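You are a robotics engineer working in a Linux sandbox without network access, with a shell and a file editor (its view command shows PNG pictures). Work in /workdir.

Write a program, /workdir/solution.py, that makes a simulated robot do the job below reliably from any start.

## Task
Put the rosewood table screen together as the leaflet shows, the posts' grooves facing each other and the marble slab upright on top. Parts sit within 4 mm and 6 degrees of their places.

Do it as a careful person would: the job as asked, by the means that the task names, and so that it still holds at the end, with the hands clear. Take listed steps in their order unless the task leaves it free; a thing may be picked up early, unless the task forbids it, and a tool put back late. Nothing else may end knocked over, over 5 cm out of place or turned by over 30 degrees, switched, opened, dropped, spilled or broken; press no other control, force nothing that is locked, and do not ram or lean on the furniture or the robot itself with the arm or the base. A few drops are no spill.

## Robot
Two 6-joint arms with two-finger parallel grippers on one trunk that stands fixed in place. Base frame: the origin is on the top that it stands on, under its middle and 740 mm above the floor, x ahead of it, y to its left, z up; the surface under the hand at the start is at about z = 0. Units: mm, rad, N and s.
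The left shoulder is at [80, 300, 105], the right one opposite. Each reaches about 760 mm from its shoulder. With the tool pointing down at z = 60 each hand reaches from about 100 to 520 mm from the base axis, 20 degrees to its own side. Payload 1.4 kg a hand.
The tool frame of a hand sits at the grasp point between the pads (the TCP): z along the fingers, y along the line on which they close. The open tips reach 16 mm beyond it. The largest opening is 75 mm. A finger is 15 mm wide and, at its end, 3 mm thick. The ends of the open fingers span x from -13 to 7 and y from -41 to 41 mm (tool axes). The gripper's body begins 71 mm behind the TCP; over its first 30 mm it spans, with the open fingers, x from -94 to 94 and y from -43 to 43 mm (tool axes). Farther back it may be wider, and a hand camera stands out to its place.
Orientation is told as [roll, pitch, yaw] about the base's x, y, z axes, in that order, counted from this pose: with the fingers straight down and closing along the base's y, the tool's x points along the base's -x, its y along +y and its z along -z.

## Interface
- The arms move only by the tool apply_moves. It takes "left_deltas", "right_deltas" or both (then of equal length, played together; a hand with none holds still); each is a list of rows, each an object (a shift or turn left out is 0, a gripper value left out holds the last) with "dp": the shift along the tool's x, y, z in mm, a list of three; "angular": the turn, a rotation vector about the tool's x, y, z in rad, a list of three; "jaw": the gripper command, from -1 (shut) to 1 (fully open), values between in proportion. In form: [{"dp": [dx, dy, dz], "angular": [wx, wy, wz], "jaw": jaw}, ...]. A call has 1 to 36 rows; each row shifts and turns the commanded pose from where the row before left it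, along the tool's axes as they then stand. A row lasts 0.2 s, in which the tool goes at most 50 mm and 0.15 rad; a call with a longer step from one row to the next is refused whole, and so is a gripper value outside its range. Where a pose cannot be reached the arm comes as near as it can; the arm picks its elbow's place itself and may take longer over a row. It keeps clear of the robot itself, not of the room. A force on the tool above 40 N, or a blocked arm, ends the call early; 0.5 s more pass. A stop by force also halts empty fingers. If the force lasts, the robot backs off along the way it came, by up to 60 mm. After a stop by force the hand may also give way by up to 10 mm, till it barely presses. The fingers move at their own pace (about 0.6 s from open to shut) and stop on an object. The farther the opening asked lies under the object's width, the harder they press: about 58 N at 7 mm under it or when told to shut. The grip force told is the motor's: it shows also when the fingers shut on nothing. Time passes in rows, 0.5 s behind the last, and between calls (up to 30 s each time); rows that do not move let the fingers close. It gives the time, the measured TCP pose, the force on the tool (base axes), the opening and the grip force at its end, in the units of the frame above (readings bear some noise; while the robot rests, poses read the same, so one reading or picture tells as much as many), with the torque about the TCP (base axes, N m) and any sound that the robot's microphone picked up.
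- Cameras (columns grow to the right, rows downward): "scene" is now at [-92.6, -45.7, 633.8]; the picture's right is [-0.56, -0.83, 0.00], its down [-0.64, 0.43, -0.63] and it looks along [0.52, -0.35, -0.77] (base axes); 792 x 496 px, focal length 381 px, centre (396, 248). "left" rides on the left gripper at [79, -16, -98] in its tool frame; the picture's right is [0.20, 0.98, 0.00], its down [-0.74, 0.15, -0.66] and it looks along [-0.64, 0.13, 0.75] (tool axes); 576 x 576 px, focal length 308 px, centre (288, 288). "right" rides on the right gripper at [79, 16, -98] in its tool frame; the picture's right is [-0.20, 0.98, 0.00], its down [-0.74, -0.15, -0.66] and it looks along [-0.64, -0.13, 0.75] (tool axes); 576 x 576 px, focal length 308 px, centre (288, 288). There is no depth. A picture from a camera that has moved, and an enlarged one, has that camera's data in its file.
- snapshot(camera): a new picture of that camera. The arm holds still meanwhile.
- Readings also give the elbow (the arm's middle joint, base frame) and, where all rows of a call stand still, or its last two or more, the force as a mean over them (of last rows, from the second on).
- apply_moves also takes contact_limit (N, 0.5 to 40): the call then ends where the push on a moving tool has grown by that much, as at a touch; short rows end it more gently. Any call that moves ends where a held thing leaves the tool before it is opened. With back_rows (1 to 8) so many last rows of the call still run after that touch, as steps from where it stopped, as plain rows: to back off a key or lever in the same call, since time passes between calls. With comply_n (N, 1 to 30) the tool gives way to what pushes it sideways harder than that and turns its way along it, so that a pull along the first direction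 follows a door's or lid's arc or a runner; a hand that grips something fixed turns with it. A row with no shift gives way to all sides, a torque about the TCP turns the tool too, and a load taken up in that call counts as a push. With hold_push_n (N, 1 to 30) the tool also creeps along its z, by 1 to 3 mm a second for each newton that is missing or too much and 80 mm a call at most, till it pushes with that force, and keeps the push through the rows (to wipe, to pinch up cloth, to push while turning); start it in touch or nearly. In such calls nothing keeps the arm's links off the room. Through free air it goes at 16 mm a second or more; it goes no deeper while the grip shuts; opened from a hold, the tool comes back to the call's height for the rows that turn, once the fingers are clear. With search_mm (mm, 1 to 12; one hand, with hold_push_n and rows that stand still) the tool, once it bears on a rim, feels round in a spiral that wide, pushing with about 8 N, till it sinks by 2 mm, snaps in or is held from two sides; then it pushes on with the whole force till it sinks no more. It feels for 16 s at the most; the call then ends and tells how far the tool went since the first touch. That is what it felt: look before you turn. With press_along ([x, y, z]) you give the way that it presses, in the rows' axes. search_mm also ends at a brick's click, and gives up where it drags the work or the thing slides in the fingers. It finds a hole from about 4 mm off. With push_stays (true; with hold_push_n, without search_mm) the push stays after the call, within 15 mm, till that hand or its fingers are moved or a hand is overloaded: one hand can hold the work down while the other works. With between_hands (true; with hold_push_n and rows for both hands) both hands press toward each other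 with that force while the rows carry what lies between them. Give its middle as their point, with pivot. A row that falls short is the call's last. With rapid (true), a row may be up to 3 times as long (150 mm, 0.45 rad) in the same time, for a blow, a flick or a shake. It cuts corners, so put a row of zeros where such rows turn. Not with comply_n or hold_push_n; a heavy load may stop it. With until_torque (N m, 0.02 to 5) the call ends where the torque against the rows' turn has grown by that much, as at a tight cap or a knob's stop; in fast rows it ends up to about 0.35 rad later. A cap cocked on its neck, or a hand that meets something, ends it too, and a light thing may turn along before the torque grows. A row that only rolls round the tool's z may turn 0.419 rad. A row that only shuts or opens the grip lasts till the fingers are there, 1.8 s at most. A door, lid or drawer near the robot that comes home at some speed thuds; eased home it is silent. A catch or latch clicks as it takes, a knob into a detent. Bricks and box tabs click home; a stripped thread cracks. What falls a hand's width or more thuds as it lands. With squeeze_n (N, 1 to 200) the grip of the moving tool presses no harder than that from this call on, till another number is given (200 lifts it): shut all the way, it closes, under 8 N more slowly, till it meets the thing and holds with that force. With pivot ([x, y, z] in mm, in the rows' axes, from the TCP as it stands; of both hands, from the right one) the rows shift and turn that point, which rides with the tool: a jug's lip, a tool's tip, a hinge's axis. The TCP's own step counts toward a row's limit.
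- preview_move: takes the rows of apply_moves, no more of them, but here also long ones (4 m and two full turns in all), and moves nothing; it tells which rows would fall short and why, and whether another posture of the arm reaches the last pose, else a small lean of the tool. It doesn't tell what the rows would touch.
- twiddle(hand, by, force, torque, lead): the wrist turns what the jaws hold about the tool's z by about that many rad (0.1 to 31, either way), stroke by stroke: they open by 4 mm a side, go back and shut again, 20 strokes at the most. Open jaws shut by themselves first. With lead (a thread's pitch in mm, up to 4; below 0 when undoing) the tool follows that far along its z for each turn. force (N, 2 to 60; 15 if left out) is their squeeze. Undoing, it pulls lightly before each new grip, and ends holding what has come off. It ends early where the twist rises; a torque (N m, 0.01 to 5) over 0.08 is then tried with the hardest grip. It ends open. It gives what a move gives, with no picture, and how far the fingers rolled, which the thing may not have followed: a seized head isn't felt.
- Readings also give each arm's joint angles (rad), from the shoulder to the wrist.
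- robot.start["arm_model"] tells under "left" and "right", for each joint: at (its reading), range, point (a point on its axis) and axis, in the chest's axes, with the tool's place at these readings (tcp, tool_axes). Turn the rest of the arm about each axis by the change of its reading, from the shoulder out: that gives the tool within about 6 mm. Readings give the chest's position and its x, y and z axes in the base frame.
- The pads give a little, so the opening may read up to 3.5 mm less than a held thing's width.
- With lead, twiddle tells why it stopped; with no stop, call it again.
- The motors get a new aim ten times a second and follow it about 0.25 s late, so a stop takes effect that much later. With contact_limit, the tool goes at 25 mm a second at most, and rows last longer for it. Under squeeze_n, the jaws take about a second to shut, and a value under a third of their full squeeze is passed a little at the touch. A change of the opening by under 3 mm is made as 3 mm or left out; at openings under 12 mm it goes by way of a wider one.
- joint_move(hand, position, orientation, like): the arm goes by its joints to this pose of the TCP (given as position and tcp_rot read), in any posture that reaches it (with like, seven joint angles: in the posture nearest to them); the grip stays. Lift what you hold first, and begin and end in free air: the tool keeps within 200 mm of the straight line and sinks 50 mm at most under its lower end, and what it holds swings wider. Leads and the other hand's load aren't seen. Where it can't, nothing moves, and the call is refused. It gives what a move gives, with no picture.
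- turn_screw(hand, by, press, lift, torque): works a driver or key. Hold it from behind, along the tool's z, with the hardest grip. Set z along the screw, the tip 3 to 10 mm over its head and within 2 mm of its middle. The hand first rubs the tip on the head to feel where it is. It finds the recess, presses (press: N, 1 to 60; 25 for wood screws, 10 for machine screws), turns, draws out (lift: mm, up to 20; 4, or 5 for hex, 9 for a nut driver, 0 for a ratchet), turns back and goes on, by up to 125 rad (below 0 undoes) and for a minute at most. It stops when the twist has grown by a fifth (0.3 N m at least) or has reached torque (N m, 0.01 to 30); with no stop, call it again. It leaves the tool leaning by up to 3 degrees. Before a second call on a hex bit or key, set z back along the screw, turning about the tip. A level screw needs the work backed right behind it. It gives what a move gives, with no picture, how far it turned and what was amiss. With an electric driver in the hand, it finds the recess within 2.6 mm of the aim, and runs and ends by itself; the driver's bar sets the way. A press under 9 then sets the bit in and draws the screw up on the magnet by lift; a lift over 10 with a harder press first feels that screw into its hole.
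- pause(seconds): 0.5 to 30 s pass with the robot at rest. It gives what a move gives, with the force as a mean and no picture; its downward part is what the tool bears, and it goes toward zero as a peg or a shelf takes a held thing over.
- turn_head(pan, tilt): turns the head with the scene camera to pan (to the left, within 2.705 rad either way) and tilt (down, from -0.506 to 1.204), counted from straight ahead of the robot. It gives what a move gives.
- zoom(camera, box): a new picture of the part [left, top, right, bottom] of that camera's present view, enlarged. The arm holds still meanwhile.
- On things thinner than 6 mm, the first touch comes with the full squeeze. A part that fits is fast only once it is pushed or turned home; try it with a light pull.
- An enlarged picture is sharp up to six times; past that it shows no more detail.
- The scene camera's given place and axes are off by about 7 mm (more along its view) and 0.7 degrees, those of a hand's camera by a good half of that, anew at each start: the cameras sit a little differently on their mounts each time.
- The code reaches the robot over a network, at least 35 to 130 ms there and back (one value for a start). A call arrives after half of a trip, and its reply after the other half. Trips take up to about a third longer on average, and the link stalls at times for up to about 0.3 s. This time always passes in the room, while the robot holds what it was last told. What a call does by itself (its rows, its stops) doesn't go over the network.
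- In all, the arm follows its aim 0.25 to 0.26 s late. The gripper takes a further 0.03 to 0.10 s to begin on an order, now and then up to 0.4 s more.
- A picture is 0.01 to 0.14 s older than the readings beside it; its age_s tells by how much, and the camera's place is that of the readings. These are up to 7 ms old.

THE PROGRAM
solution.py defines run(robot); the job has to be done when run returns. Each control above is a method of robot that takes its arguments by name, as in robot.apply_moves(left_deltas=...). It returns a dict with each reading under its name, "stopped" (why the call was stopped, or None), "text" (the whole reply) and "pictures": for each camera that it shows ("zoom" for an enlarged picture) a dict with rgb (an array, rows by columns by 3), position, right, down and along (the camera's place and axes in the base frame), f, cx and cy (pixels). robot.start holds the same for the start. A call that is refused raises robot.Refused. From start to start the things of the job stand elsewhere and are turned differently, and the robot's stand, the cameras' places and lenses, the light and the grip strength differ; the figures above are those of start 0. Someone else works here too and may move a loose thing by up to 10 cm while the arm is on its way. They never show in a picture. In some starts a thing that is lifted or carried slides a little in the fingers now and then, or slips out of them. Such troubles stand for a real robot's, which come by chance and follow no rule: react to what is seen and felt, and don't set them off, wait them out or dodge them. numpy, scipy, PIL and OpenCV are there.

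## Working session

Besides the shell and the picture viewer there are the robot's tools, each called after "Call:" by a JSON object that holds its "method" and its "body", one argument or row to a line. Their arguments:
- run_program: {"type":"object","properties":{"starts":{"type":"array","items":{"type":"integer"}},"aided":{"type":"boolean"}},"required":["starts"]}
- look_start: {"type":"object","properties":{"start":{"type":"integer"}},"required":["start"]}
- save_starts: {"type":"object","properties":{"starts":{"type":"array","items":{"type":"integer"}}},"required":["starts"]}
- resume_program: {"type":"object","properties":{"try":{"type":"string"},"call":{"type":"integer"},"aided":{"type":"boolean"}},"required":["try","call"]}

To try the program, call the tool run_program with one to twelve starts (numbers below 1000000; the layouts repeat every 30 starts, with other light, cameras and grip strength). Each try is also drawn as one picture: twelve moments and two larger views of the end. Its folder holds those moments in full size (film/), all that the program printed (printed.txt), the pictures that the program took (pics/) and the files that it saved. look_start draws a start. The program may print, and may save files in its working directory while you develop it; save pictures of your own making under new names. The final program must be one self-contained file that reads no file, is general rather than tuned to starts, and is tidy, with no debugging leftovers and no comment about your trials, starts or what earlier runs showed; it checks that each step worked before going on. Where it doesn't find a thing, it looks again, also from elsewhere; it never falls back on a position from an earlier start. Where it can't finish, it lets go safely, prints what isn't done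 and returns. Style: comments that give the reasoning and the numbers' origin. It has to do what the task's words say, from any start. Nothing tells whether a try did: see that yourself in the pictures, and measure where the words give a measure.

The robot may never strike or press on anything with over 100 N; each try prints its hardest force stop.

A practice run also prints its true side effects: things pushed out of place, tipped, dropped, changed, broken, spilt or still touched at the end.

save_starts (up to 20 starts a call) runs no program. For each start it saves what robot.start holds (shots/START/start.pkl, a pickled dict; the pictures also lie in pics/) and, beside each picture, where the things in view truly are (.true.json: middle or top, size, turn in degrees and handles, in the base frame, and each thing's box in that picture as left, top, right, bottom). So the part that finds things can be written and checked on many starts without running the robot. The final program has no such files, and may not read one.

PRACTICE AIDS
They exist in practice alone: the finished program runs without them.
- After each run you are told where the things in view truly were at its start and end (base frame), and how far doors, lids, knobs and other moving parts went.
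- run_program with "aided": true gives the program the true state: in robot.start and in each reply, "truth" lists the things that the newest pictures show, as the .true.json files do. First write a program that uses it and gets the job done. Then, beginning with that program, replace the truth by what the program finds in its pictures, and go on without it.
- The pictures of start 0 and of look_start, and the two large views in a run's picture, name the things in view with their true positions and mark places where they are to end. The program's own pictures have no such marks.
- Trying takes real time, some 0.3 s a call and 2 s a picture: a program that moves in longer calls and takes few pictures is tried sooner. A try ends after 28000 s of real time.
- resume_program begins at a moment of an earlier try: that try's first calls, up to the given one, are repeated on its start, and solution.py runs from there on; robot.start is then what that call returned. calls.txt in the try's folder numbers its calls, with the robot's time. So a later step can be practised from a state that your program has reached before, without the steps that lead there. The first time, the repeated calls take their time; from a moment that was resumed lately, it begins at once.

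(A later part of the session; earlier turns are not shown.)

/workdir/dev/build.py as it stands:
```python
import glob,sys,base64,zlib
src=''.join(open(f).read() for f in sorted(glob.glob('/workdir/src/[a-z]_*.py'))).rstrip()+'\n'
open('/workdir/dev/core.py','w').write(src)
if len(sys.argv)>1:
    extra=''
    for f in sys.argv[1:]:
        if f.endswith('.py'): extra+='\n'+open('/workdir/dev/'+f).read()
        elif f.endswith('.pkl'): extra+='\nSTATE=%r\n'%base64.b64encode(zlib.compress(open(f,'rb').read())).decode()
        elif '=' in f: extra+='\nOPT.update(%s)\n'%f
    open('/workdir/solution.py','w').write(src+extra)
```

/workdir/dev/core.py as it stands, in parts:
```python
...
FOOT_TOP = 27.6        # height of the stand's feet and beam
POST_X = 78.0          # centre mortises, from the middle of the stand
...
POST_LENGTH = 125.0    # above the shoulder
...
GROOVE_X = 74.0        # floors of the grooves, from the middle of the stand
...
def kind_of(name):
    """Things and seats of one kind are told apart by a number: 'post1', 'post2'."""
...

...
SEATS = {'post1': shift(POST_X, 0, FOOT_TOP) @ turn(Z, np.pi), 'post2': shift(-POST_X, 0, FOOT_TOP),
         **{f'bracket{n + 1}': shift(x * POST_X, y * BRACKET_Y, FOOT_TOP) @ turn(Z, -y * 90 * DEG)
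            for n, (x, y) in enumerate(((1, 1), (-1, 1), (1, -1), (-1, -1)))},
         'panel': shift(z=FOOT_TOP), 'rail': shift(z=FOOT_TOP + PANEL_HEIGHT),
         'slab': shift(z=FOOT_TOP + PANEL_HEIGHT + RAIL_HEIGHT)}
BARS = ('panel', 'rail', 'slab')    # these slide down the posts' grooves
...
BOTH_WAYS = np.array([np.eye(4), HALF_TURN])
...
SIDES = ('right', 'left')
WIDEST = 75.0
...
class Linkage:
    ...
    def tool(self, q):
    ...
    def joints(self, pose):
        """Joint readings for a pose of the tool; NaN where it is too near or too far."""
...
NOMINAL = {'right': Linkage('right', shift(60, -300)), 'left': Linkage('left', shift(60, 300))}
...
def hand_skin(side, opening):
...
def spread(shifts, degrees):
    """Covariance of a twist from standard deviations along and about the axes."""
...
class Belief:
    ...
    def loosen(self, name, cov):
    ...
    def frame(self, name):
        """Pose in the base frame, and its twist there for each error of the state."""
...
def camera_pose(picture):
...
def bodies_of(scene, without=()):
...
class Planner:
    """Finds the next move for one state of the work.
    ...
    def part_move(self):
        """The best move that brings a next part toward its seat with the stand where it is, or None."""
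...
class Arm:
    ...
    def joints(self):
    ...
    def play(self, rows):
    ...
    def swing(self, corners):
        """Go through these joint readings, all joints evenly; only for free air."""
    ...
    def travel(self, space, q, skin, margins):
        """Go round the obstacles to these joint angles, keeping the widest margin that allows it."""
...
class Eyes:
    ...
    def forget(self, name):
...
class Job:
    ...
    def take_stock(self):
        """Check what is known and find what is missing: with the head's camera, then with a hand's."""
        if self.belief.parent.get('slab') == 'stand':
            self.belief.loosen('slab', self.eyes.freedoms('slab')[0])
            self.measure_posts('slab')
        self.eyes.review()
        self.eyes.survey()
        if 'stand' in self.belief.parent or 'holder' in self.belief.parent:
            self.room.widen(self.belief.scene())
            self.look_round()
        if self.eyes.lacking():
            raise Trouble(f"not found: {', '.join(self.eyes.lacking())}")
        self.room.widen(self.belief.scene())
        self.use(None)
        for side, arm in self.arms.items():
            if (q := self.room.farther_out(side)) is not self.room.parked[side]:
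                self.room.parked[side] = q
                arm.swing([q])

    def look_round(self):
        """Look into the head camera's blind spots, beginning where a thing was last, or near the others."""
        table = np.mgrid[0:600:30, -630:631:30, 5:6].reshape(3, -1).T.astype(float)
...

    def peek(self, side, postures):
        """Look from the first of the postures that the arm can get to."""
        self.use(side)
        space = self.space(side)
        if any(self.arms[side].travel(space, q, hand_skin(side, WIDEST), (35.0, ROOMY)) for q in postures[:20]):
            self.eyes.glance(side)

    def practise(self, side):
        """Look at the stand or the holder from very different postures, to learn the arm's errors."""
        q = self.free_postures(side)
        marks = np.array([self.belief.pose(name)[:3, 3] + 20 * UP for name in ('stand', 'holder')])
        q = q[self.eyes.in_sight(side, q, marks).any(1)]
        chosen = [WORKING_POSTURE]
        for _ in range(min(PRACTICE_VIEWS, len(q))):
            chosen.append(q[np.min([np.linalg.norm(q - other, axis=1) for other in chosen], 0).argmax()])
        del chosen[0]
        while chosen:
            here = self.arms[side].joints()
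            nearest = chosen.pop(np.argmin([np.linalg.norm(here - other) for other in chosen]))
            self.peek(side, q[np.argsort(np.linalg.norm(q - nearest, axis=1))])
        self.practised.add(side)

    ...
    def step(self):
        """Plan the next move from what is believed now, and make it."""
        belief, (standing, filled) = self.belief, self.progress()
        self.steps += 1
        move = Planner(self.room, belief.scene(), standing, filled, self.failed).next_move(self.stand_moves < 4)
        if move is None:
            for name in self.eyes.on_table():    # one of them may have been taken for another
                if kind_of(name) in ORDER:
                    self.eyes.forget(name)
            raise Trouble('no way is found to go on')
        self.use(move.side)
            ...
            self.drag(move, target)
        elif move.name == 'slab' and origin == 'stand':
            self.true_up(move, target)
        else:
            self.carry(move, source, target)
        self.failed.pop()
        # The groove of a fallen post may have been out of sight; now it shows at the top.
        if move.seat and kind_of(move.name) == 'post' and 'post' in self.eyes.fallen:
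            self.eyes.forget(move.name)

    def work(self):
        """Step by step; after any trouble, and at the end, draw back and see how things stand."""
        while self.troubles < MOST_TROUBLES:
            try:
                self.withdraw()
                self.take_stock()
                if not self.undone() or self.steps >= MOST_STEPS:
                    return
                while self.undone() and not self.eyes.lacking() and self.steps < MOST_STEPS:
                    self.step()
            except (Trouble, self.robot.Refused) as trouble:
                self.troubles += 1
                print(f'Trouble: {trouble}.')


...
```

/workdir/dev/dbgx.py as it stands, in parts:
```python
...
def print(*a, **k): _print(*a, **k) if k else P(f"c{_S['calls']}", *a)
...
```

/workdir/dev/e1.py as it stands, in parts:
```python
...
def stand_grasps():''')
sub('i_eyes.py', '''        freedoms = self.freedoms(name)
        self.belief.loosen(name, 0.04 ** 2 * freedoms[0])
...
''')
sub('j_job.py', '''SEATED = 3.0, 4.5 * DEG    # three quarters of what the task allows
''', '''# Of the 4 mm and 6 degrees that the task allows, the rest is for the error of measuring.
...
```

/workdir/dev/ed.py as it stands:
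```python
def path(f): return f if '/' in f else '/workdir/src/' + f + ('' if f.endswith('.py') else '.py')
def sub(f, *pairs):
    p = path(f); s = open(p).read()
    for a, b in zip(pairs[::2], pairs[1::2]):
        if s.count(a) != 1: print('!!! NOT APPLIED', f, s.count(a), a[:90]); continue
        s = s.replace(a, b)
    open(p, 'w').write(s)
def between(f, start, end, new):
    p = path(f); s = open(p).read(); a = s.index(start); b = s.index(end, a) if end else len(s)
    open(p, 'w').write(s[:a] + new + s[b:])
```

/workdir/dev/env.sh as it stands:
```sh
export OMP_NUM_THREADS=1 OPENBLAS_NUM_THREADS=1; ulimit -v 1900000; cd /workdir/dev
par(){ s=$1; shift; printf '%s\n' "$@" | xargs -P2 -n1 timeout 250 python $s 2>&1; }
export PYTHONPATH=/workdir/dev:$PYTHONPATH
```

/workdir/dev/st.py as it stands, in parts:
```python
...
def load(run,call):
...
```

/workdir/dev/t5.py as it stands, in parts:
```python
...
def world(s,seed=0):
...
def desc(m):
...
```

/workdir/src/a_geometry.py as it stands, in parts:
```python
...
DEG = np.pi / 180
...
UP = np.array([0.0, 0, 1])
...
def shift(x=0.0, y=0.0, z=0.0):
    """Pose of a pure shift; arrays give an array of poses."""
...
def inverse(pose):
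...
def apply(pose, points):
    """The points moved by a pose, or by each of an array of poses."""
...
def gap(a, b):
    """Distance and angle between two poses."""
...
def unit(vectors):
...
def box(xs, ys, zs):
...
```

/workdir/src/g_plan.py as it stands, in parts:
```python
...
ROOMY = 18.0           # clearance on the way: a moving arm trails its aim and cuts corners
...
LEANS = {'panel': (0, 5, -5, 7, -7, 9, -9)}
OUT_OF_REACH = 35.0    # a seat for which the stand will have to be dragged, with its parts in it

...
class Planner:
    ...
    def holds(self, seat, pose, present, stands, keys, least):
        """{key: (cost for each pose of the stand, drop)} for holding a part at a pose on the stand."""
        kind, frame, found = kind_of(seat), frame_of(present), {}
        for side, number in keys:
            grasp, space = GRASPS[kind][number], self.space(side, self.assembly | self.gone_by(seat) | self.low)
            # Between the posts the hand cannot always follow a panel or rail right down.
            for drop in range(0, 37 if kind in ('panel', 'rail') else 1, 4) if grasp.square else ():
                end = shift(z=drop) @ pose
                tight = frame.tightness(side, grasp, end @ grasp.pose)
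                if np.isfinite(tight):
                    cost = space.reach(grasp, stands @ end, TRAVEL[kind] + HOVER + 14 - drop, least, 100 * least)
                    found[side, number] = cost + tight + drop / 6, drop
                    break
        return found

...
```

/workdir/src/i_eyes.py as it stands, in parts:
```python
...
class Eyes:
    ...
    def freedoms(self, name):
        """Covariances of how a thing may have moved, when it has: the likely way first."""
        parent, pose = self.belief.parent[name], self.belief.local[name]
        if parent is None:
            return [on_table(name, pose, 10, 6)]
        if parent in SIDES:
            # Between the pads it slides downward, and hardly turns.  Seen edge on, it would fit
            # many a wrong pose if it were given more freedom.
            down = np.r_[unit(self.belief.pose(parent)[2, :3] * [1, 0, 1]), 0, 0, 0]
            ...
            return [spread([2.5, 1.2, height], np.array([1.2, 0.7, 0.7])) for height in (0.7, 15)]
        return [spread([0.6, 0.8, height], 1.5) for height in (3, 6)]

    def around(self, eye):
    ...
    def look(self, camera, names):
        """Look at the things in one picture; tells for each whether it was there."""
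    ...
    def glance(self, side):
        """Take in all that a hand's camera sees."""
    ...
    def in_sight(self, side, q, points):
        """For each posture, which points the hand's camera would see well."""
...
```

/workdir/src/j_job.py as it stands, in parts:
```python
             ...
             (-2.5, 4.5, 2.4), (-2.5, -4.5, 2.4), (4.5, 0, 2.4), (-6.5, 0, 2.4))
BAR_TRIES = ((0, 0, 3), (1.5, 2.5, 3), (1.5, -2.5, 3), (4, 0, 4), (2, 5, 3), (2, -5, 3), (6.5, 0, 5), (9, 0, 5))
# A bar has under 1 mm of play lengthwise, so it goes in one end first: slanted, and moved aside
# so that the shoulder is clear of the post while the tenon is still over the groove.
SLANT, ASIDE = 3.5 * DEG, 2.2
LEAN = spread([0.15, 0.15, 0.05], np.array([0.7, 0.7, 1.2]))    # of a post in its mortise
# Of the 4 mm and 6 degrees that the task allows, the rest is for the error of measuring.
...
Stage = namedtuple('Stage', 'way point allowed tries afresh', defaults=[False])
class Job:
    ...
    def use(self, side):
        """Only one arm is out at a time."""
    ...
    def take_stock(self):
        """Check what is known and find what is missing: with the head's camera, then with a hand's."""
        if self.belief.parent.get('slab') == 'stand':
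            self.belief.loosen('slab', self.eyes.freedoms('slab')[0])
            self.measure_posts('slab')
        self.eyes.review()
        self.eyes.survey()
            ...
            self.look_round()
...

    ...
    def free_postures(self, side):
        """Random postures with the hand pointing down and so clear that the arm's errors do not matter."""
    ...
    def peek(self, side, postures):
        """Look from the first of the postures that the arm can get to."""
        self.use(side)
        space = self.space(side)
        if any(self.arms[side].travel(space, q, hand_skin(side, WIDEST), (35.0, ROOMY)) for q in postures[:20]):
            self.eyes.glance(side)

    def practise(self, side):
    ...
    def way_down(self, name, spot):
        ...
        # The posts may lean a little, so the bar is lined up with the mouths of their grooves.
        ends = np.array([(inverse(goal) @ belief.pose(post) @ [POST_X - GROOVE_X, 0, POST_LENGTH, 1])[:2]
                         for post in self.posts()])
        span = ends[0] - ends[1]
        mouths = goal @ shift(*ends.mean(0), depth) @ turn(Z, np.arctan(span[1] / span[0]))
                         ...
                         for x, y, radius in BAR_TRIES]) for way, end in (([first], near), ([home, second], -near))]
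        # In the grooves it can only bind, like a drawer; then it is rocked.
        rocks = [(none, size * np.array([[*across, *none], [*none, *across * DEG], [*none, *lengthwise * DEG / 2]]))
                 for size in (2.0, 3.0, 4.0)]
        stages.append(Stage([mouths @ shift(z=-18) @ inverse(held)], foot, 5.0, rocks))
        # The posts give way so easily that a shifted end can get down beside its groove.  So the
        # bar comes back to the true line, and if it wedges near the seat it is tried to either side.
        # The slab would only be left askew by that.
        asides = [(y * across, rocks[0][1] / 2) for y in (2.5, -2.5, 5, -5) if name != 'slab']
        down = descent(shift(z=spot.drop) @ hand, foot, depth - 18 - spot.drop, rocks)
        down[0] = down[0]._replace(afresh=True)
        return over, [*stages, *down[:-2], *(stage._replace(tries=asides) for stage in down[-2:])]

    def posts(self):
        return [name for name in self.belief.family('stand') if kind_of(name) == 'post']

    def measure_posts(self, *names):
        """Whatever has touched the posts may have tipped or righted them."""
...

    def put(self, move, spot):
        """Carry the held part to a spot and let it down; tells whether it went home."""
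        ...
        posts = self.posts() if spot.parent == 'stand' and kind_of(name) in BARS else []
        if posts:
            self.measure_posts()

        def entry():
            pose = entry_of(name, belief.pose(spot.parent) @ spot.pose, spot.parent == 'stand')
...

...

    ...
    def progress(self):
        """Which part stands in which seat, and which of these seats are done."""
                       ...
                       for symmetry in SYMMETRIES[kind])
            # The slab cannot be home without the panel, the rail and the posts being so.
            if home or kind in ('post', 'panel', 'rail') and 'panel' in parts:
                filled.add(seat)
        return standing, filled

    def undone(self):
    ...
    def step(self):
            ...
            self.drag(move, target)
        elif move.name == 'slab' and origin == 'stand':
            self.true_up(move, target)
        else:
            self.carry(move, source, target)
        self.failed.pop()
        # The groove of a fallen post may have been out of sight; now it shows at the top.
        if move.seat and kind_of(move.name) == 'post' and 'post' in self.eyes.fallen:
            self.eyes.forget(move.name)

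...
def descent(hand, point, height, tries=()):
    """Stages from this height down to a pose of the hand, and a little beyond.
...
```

View /tmp/a.png

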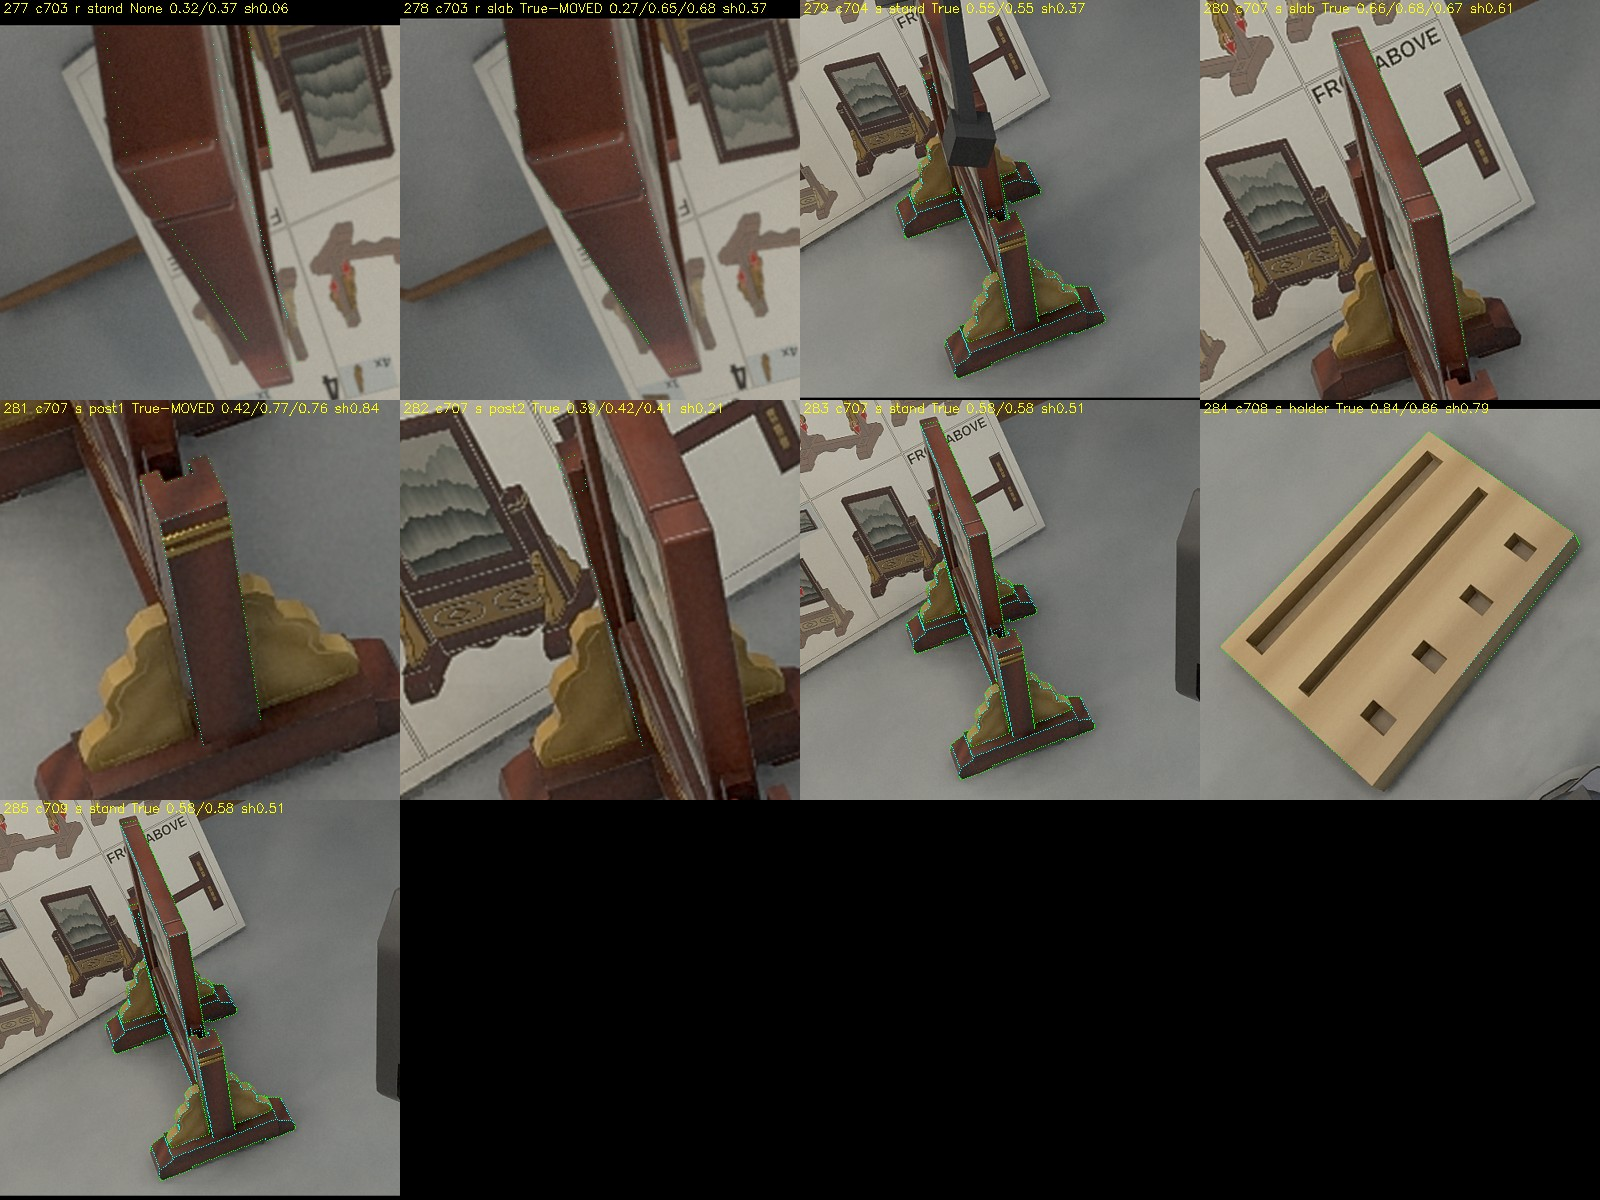

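```bash
cd /workdir/dev; . ./env.sh; cp -r ../src src_bak11; cat > /tmp/e5.py <<'EOF'
import sys; sys.path.insert(0,'/workdir/dev')
from ed import *
sub('j_job.py','''BAR_TRIES = ((0, 0, 3), (1.5, 2.5, 3), (1.5, -2.5, 3), (4, 0, 4), (2, 5, 3), (2, -5, 3), (6.5, 0, 5), (9, 0, 5))
# A bar has under 1 mm of play lengthwise, so it goes in one end first: slanted, and moved aside
# so that the shoulder is clear of the post while the tenon is still over the groove.
SLANT, ASIDE = 3.5 * DEG, 2.2
''','''BAR_TRIES = ((0, 0, 3), (2, 0, 3), (2, 2.5, 3), (2, -2.5, 3), (4.5, 0, 4), (3, 5, 3), (3, -5, 3), (7, 0, 5), (10, 0, 5))
# A bar has under 1 mm of play lengthwise, so it goes in one end first: slanted, and moved aside.
# That leaves 2 mm either way before the shoulder lands on the post or the tenon misses the groove.
SLANT, ASIDE = 3.5 * DEG, 1.1
SPLAYED = 6.0          # mm between the posts' tops; a tenon beside its groove adds 9 or more
''')
between('j_job.py','''        # In the grooves it can only bind, like a drawer; then it is rocked.''','''    def posts(self):''','''        # In the grooves it can only bind, like a drawer; then it is rocked.
        rocks = [(none, size * np.array([[*across, *none], [*none, *across * DEG], [*none, *lengthwise * DEG / 2]]))
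                 for size in (2.0, 3.0, 4.0)]
        # An end that has missed its groove just pushes the post aside; swept across, it snaps in.
        sweep = np.linspace(0, 2 * np.pi, 13)
        stages.append(Stage(mouths @ shift(0, 3.5 * np.sin(sweep), -9 - 1.5 * sweep) @ inverse(held), foot, 5.0, rocks))
        down = descent(shift(z=spot.drop) @ hand, foot, depth - 18 - spot.drop, rocks)
        return over, [*stages, down[0]._replace(afresh=True), *down[1:]]

''')
between('j_job.py','''    def measure_posts(self, *names):''','''    def put(self, move, spot):''','''    def top_bar(self):
        """The bar that was put in last, in a list; an empty list if there is none."""
        return [name for name in BARS if self.belief.parent.get(name) == 'stand'][-1:]

    def post_tops(self):
        """The floors of the grooves at their mouths, in the stand's frame."""
        return np.array([self.belief.local[post][:3] @ [POST_X - GROOVE_X, 0, POST_LENGTH, 1] for post in self.posts()])

    def splayed(self):
        return np.abs(self.post_tops()[:, X]).sum() > 2 * GROOVE_X + SPLAYED

    def unsettle(self, bars=()):
        """Whatever has touched the posts may have tipped or righted them, and shifted the bars."""
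        for seat, name in self.progress()[0].items():
            if name in self.posts():
                self.belief.put(name, 'stand', SEATS[seat], LEAN)
            elif name in bars:
                pose = min(SEATS[seat] @ BOTH_WAYS, key=lambda pose: gap(pose, self.belief.local[name])[1])
                self.belief.put(name, 'stand', pose, self.eyes.freedoms(name)[0])

    def inspect(self, side):
        """Measure the posts and the top bar, first from the broad side, where their faults show best."""
        names, stand = [*self.posts(), *self.top_bar()], self.belief.pose('stand')
        self.unsettle(names)
        q = self.free_postures(side)
        q = q[self.eyes.in_sight(side, q, apply(stand, box((-POST_X, POST_X), [0], (FOOT_TOP, 140)))).all(1)]
        cameras = apply(inverse(stand), (NOMINAL[side].tool(q) @ self.eyes.mounts[side])[:, :3, 3])
        if self.peek(side, q[np.argsort(-np.abs(unit(cameras - 80 * UP)[:, Y]))]):
            self.eyes.look(side, [*names, 'stand'])
        self.use(None)
        self.eyes.look('scene', ['stand', *names])

''')
sub('j_job.py','''        if posts:
            self.measure_posts()
''','''        if posts:
            self.unsettle()
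            self.eyes.look('scene', [*posts, 'stand'])
''','''        if self.belief.parent.get('slab') == 'stand':
            self.belief.loosen('slab', self.eyes.freedoms('slab')[0])
            self.measure_posts('slab')
''','',
'''        """Look from the first of the postures that the arm can get to."""
        self.use(side)
        space = self.space(side)
        if any(self.arms[side].travel(space, q, hand_skin(side, WIDEST), (35.0, ROOMY)) for q in postures[:20]):
            self.eyes.glance(side)
''','''        """Look from the first of the postures that the arm can get to; tells whether there was one."""
        self.use(side)
        space = self.space(side)
        arrived = any(self.arms[side].travel(space, q, hand_skin(side, WIDEST), (35.0, ROOMY)) for q in postures[:20])
        if arrived:
            self.eyes.glance(side)
        return arrived
''','''        ends = np.array([(inverse(goal) @ belief.pose(post) @ [POST_X - GROOVE_X, 0, POST_LENGTH, 1])[:2]
                         for post in self.posts()])
''','''        ends = apply(inverse(spot.pose), self.post_tops())[:, :2]
''','''            # The slab cannot be home without the panel, the rail and the posts being so.
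            if home or kind in ('post', 'panel', 'rail') and 'panel' in parts:
                filled.add(seat)
        return standing, filled
''','''            # A panel or rail that stands a little high is pressed down by the next bar.
            if name in self.top_bar():
                home = (home or name != 'slab' and pose[2, 3] < SEATS[seat][2, 3] + 12) and not self.splayed()
            elif kind != 'bracket' and self.top_bar():
                home = True    # the top bar cannot be home without them being so
            if home:
                filled.add(seat)
        return standing, filled
''','''        elif move.name == 'slab' and origin == 'stand':
''','''        elif move.name == 'slab' and origin == 'stand' and not self.splayed():
''','''        self.failed.pop()
''','''        self.failed.pop()
        if move.seat in BARS:
            self.inspect(move.side)
''')
sub('i_eyes.py','''        return [spread([0.6, 0.8, height], 1.5) for height in (3, 6)]
''','''        splay = [spread(0.3, np.array([0.6, 3.0, 0.5]))] * (kind_of(name) == 'post')
        return [spread([0.6, 0.8, 3], 1.5), *splay, spread([0.6, 0.8, 6], 1.5)]
''')
sub('g_plan.py','''            # Between the posts the hand cannot always follow a panel or rail right down.
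            for drop in range(0, 37 if kind in ('panel', 'rail') else 1, 4) if grasp.square else ():
''','''            for drop in DROPS.get(kind, [0]) if grasp.square else ():
''','''OUT_OF_REACH = 35.0 ''','''# Heights from which a bar may slide home by itself, as the hand cannot always follow between the posts.
# The panel always does: pushed down with a tenon beside its groove, it would wedge 16 mm above its seat.
DROPS = {'panel': range(24, 41, 4), 'rail': range(0, 37, 4)}
OUT_OF_REACH = 35.0 ''')
EOF
python /tmp/e5.py; python build.py; grep -n "def shift" -A8 ../src/a_geometry.py; grep -n "def unit" -A4 ../src/a_geometry.py; grep -n "def apply" -A4 ../src/a_geometry.py
```

```text
40:def shift(x=0.0, y=0.0, z=0.0):
41-    """Pose of a pure shift; arrays give an array of poses."""
42-    place = np.stack(np.broadcast_arrays(x, y, z), -1)
43-    pose = np.tile(np.eye(4), place.shape[:-1] + (1, 1))
44-    pose[..., :3, 3] = place
45-    return pose
46-
47-
48-def turn(axis, angle):
100:def unit(vectors):
101-    return vectors / (np.linalg.norm(vectors, axis=-1, keepdims=True) + 1e-12)
102-
103-
104-# ---------------------------------------------------------------------------------------------
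76:def apply(pose, points):
77-    """The points moved by a pose, or by each of an array of poses."""
78-    return points @ np.swapaxes(pose[..., :3, :3], -1, -2) + pose[..., None, :3, 3]
79-
80-
```

```bash
cd /workdir/dev; . ./env.sh; cat > /tmp/e6.py <<'EOF'
import sys; sys.path.insert(0,'/workdir/dev')
from ed import *
between('j_job.py','''    def inspect(self, side):''','''    def put(self, move, spot):''','''    def inspect(self):
        """Measure the posts and the top bar from the broad side; the head may see them only end on."""
        names, stand, options = [*self.posts(), *self.top_bar()], self.belief.pose('stand'), []
        marks = apply(stand, box((-POST_X, POST_X), [0], (FOOT_TOP, POST_LENGTH)))
        self.unsettle(names)
        for side in sorted(self.practised):
            q = self.free_postures(side)
            q = q[self.eyes.in_sight(side, q, marks).all(1)]
            cameras = NOMINAL[side].tool(q) @ self.eyes.mounts[side]
            options.append((side, q, np.abs(unit(cameras[:, :3, 3] - marks.mean(0)) @ stand[:3, Y])))
        if side := self.peek_best(options):
            self.eyes.look(side, names)
        self.use(None)
        self.eyes.look('scene', ['stand', *names])

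''')
sub('j_job.py','''        if move.seat in BARS:
            self.inspect(move.side)
''','',
'''                q = self.free_postures(side)
                merit = self.eyes.in_sight(side, q, table) @ (near * worth)
                options.append((merit.max(), side, q[np.argsort(-merit)]))
            _, side, q = max(options, key=lambda option: option[0])
            self.peek(side, q)
            worth[self.eyes.in_sight(side, self.arms[side].joints()[None], table)[0]] *= 0.25
''','''                q = self.free_postures(side)
                options.append((side, q, self.eyes.in_sight(side, q, table) @ (near * worth)))
            if side := self.peek(options):
                worth[self.eyes.in_sight(side, self.arms[side].joints()[None], table)[0]] *= 0.25
''','''            self.peek(side, q[np.argsort(np.linalg.norm(q - nearest, axis=1))])
''','''            self.peek([(side, q, -np.linalg.norm(q - nearest, axis=1))])
''','self.peek_best(','self.peek(',
'''                self.room.parked[side] = q
                arm.swing([q])
''','''                self.room.parked[side] = q
                arm.swing([q])
        if self.top_bar():
            self.inspect()
''','''        """Plan the next move from what is believed now, and make it."""
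''','''        """Plan the next move from what is believed now and make it; tells the seat that it was for."""
''','''            self.eyes.forget(move.name)

    def work(self):
        """Step by step; after any trouble, and at the end, draw back and see how things stand."""
''','''            self.eyes.forget(move.name)
        return move.seat

    def work(self):
        """Step by step; after each bar and after any trouble, draw back and see how things stand."""
''','''                    self.step()
''','''                    if self.step() in BARS:
                        break
''')
between('j_job.py','''    def peek(self, side, postures):''','''    def practise(self, side):''','''    def peek(self, options):
        """Look from the best posture that can be got to, of (side, postures, merits); tells the side."""
        for side, postures, merits in sorted(options, key=lambda option: -option[2].max(initial=-np.inf)):
            self.use(side)
            space, skin = self.space(side), hand_skin(side, WIDEST)
            if any(self.arms[side].travel(space, q, skin, (35.0, ROOMY)) for q in postures[np.argsort(-merits)[:20]]):
                self.eyes.glance(side)
                return side
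        return None

''')
EOF
python /tmp/e6.py; python build.py; cat > t9.py <<'EOF'
# offline: plan, then how broad-side a view each arm has of the finished frame; and can each bar be taken out again
import sys,t5
from core import *
import pickle
for s in map(int,sys.argv[1:]):
    pl=t5.play(s); room=pl.room; sc=dict(pl.scene); stand=sc['stand']; sc['slab']=stand@SEATS['slab']
    r=pickle.load(open(f'/workdir/shots/{s}/start.pkl','rb'))
    class R: start=r
    job=Job(R); job.room=room; job.space=lambda side: room.space(side,bodies_of(sc)); out=[]
    for side in SIDES:
        job.eyes.mounts[side]=inverse(NOMINAL[side].tool(job.belief.joints[side]))@camera_pose(r['pictures'][side])
        marks = apply(stand, box((-POST_X, POST_X), [0], (FOOT_TOP, POST_LENGTH)))
        q=job.free_postures(side); q=q[job.eyes.in_sight(side,q,marks).all(1)]
        c=NOMINAL[side].tool(q)@job.eyes.mounts[side]; b=np.abs(unit(c[:,:3,3]-marks.mean(0))@stand[:3,Y]); out.append(f'{side[0]} {len(q)} {b.max(initial=0):.2f}')
    P0,_=t5.world(s)
    for k,(bar,up) in enumerate((('panel',16),('rail',0),('slab',0))):
        s2={**sc,**{b:P0[b] for b in BARS[k+1:]},bar:stand@shift(z=up)@SEATS[bar]}
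        if k==0 and np.linalg.norm(P0['rail'][:2,3]-stand[:2,3])<170: del s2['rail']
        st={se:n for se,n in pl.standing.items() if se not in BARS[k+1:]}; st[bar]=bar
        m=Planner(room,s2,st,set(st)-{bar},[]).part_move(); out.append(m and t5.desc(m))
    print('   ->',s,out,flush=True)
EOF
(timeout 560 python t9.py 0 3 10 12 16 21 27 26 > /tmp/t9a.txt 2>&1 & timeout 560 python t9.py 1 2 6 7 11 17 19 25 28 > /tmp/t9b.txt 2>&1; wait); cat /tmp/t9a.txt /tmp/t9b.txt | sed -E 's/^([0-9]+) .* (panel.*)/\1 \2/'
```

```text
0 panel:rt30d24 rail:rt30 slab:rt58
   -> 0 ['r 0 0.00', 'l 1 0.48', 'panel:rt22d24', 'rail:rt30', 'slab:rt58']
3 panel:lt30d24 rail:rt30 slab:rt70
   -> 3 ['r 2 0.59', 'l 2 0.39', 'panel:lt30d24', 'rail:rt30', 'slab:rt70']
10 panel:rt30d24 rail:rt30 S:r>(240,-40,-98)t44 slab:rt58
   -> 10 ['r 0 0.00', 'l 0 0.00', 'panel:rt22d24', 'rail:rt30', 'slab:rt50']
12 panel:rt30d24 rail:rt22 slab:rt58
   -> 12 ['r 0 0.00', 'l 0 0.00', 'panel:rt22d24', 'rail:rt30', 'slab:rt58']
16 panel:rt30d24 rail:rt30 slab:lt82
   -> 16 ['r 0 0.00', 'l 2 0.48', 'panel:rt22d24', 'rail:rt30', 'slab:rt58']
21 panel:rt30d24 S:l>(240,-160,-165)t44 rail:rt30 slab:rt58
   -> 21 ['r 0 0.00', 'l 0 0.00', 'panel:rt22d24', 'rail:rt30', 'slab:rt58']
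27 panel:lt30d24 rail:lt30 slab:lt58
   -> 27 ['r 0 0.00', 'l 0 0.00', 'panel:lt30d24', 'rail:lt22', 'slab:lt58']
26 panel:rt30d24 rail:rt30 slab:rt58
   -> 26 ['r 3 0.49', 'l 1 0.59', 'panel:rt22d24', 'rail:rt30', 'slab:rt50']
1 panel:rt30d24 rail:rt30 slab:rt58
   -> 1 ['r 2 0.52', 'l 3 0.65', 'panel:rt22d24', 'rail:rt30', 'slab:rt58']
2 panel:rt30d24 rail:rt30 slab:rt58
   -> 2 ['r 0 0.00', 'l 0 0.00', 'panel:rt22d24', 'rail:rt30', 'slab:rt58']
6 panel:rt30d24 rail:r>(370,-580,0)t37 rail:rt30 slab:rt58
   -> 6 ['r 0 0.00', 'l 0 0.00', 'panel:rt22d24', 'rail:rt22', 'slab:rt58']
7 panel:rt30d24 rail:rt30 slab:rt58
   -> 7 ['r 0 0.00', 'l 1 0.69', 'panel:rt22d24', 'rail:rt30', 'slab:rt58']
11 panel:rt40d40 rail:rt30 slab:rt70
   -> 11 ['r 4 0.66', 'l 1 0.23', 'panel:rt30d24', 'rail:rt22', 'slab:rt58']
17 panel:rt30d24 rail:rt15 slab:rt58
   -> 17 ['r 1 0.45', 'l 0 0.00', 'panel:rt22d24', 'rail:rt22', 'slab:rt58']
19 panel:rt30d24 rail:rt15 slab:rt58
   -> 19 ['r 0 0.00', 'l 0 0.00', 'panel:rt22d24', 'rail:rt30', 'slab:rt58']
25 panel:rt30d24 rail:rt30 slab:rt58
   -> 25 ['r 0 0.00', 'l 2 0.66', 'panel:rt22d24', 'rail:rt22', 'slab:rt58']
28 panel:rt30d24 rail:rt30 slab:rt58
   -> 28 ['r 0 0.00', 'l 0 0.00', 'panel:rt22d24', 'rail:rt30', 'slab:rt58']
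```

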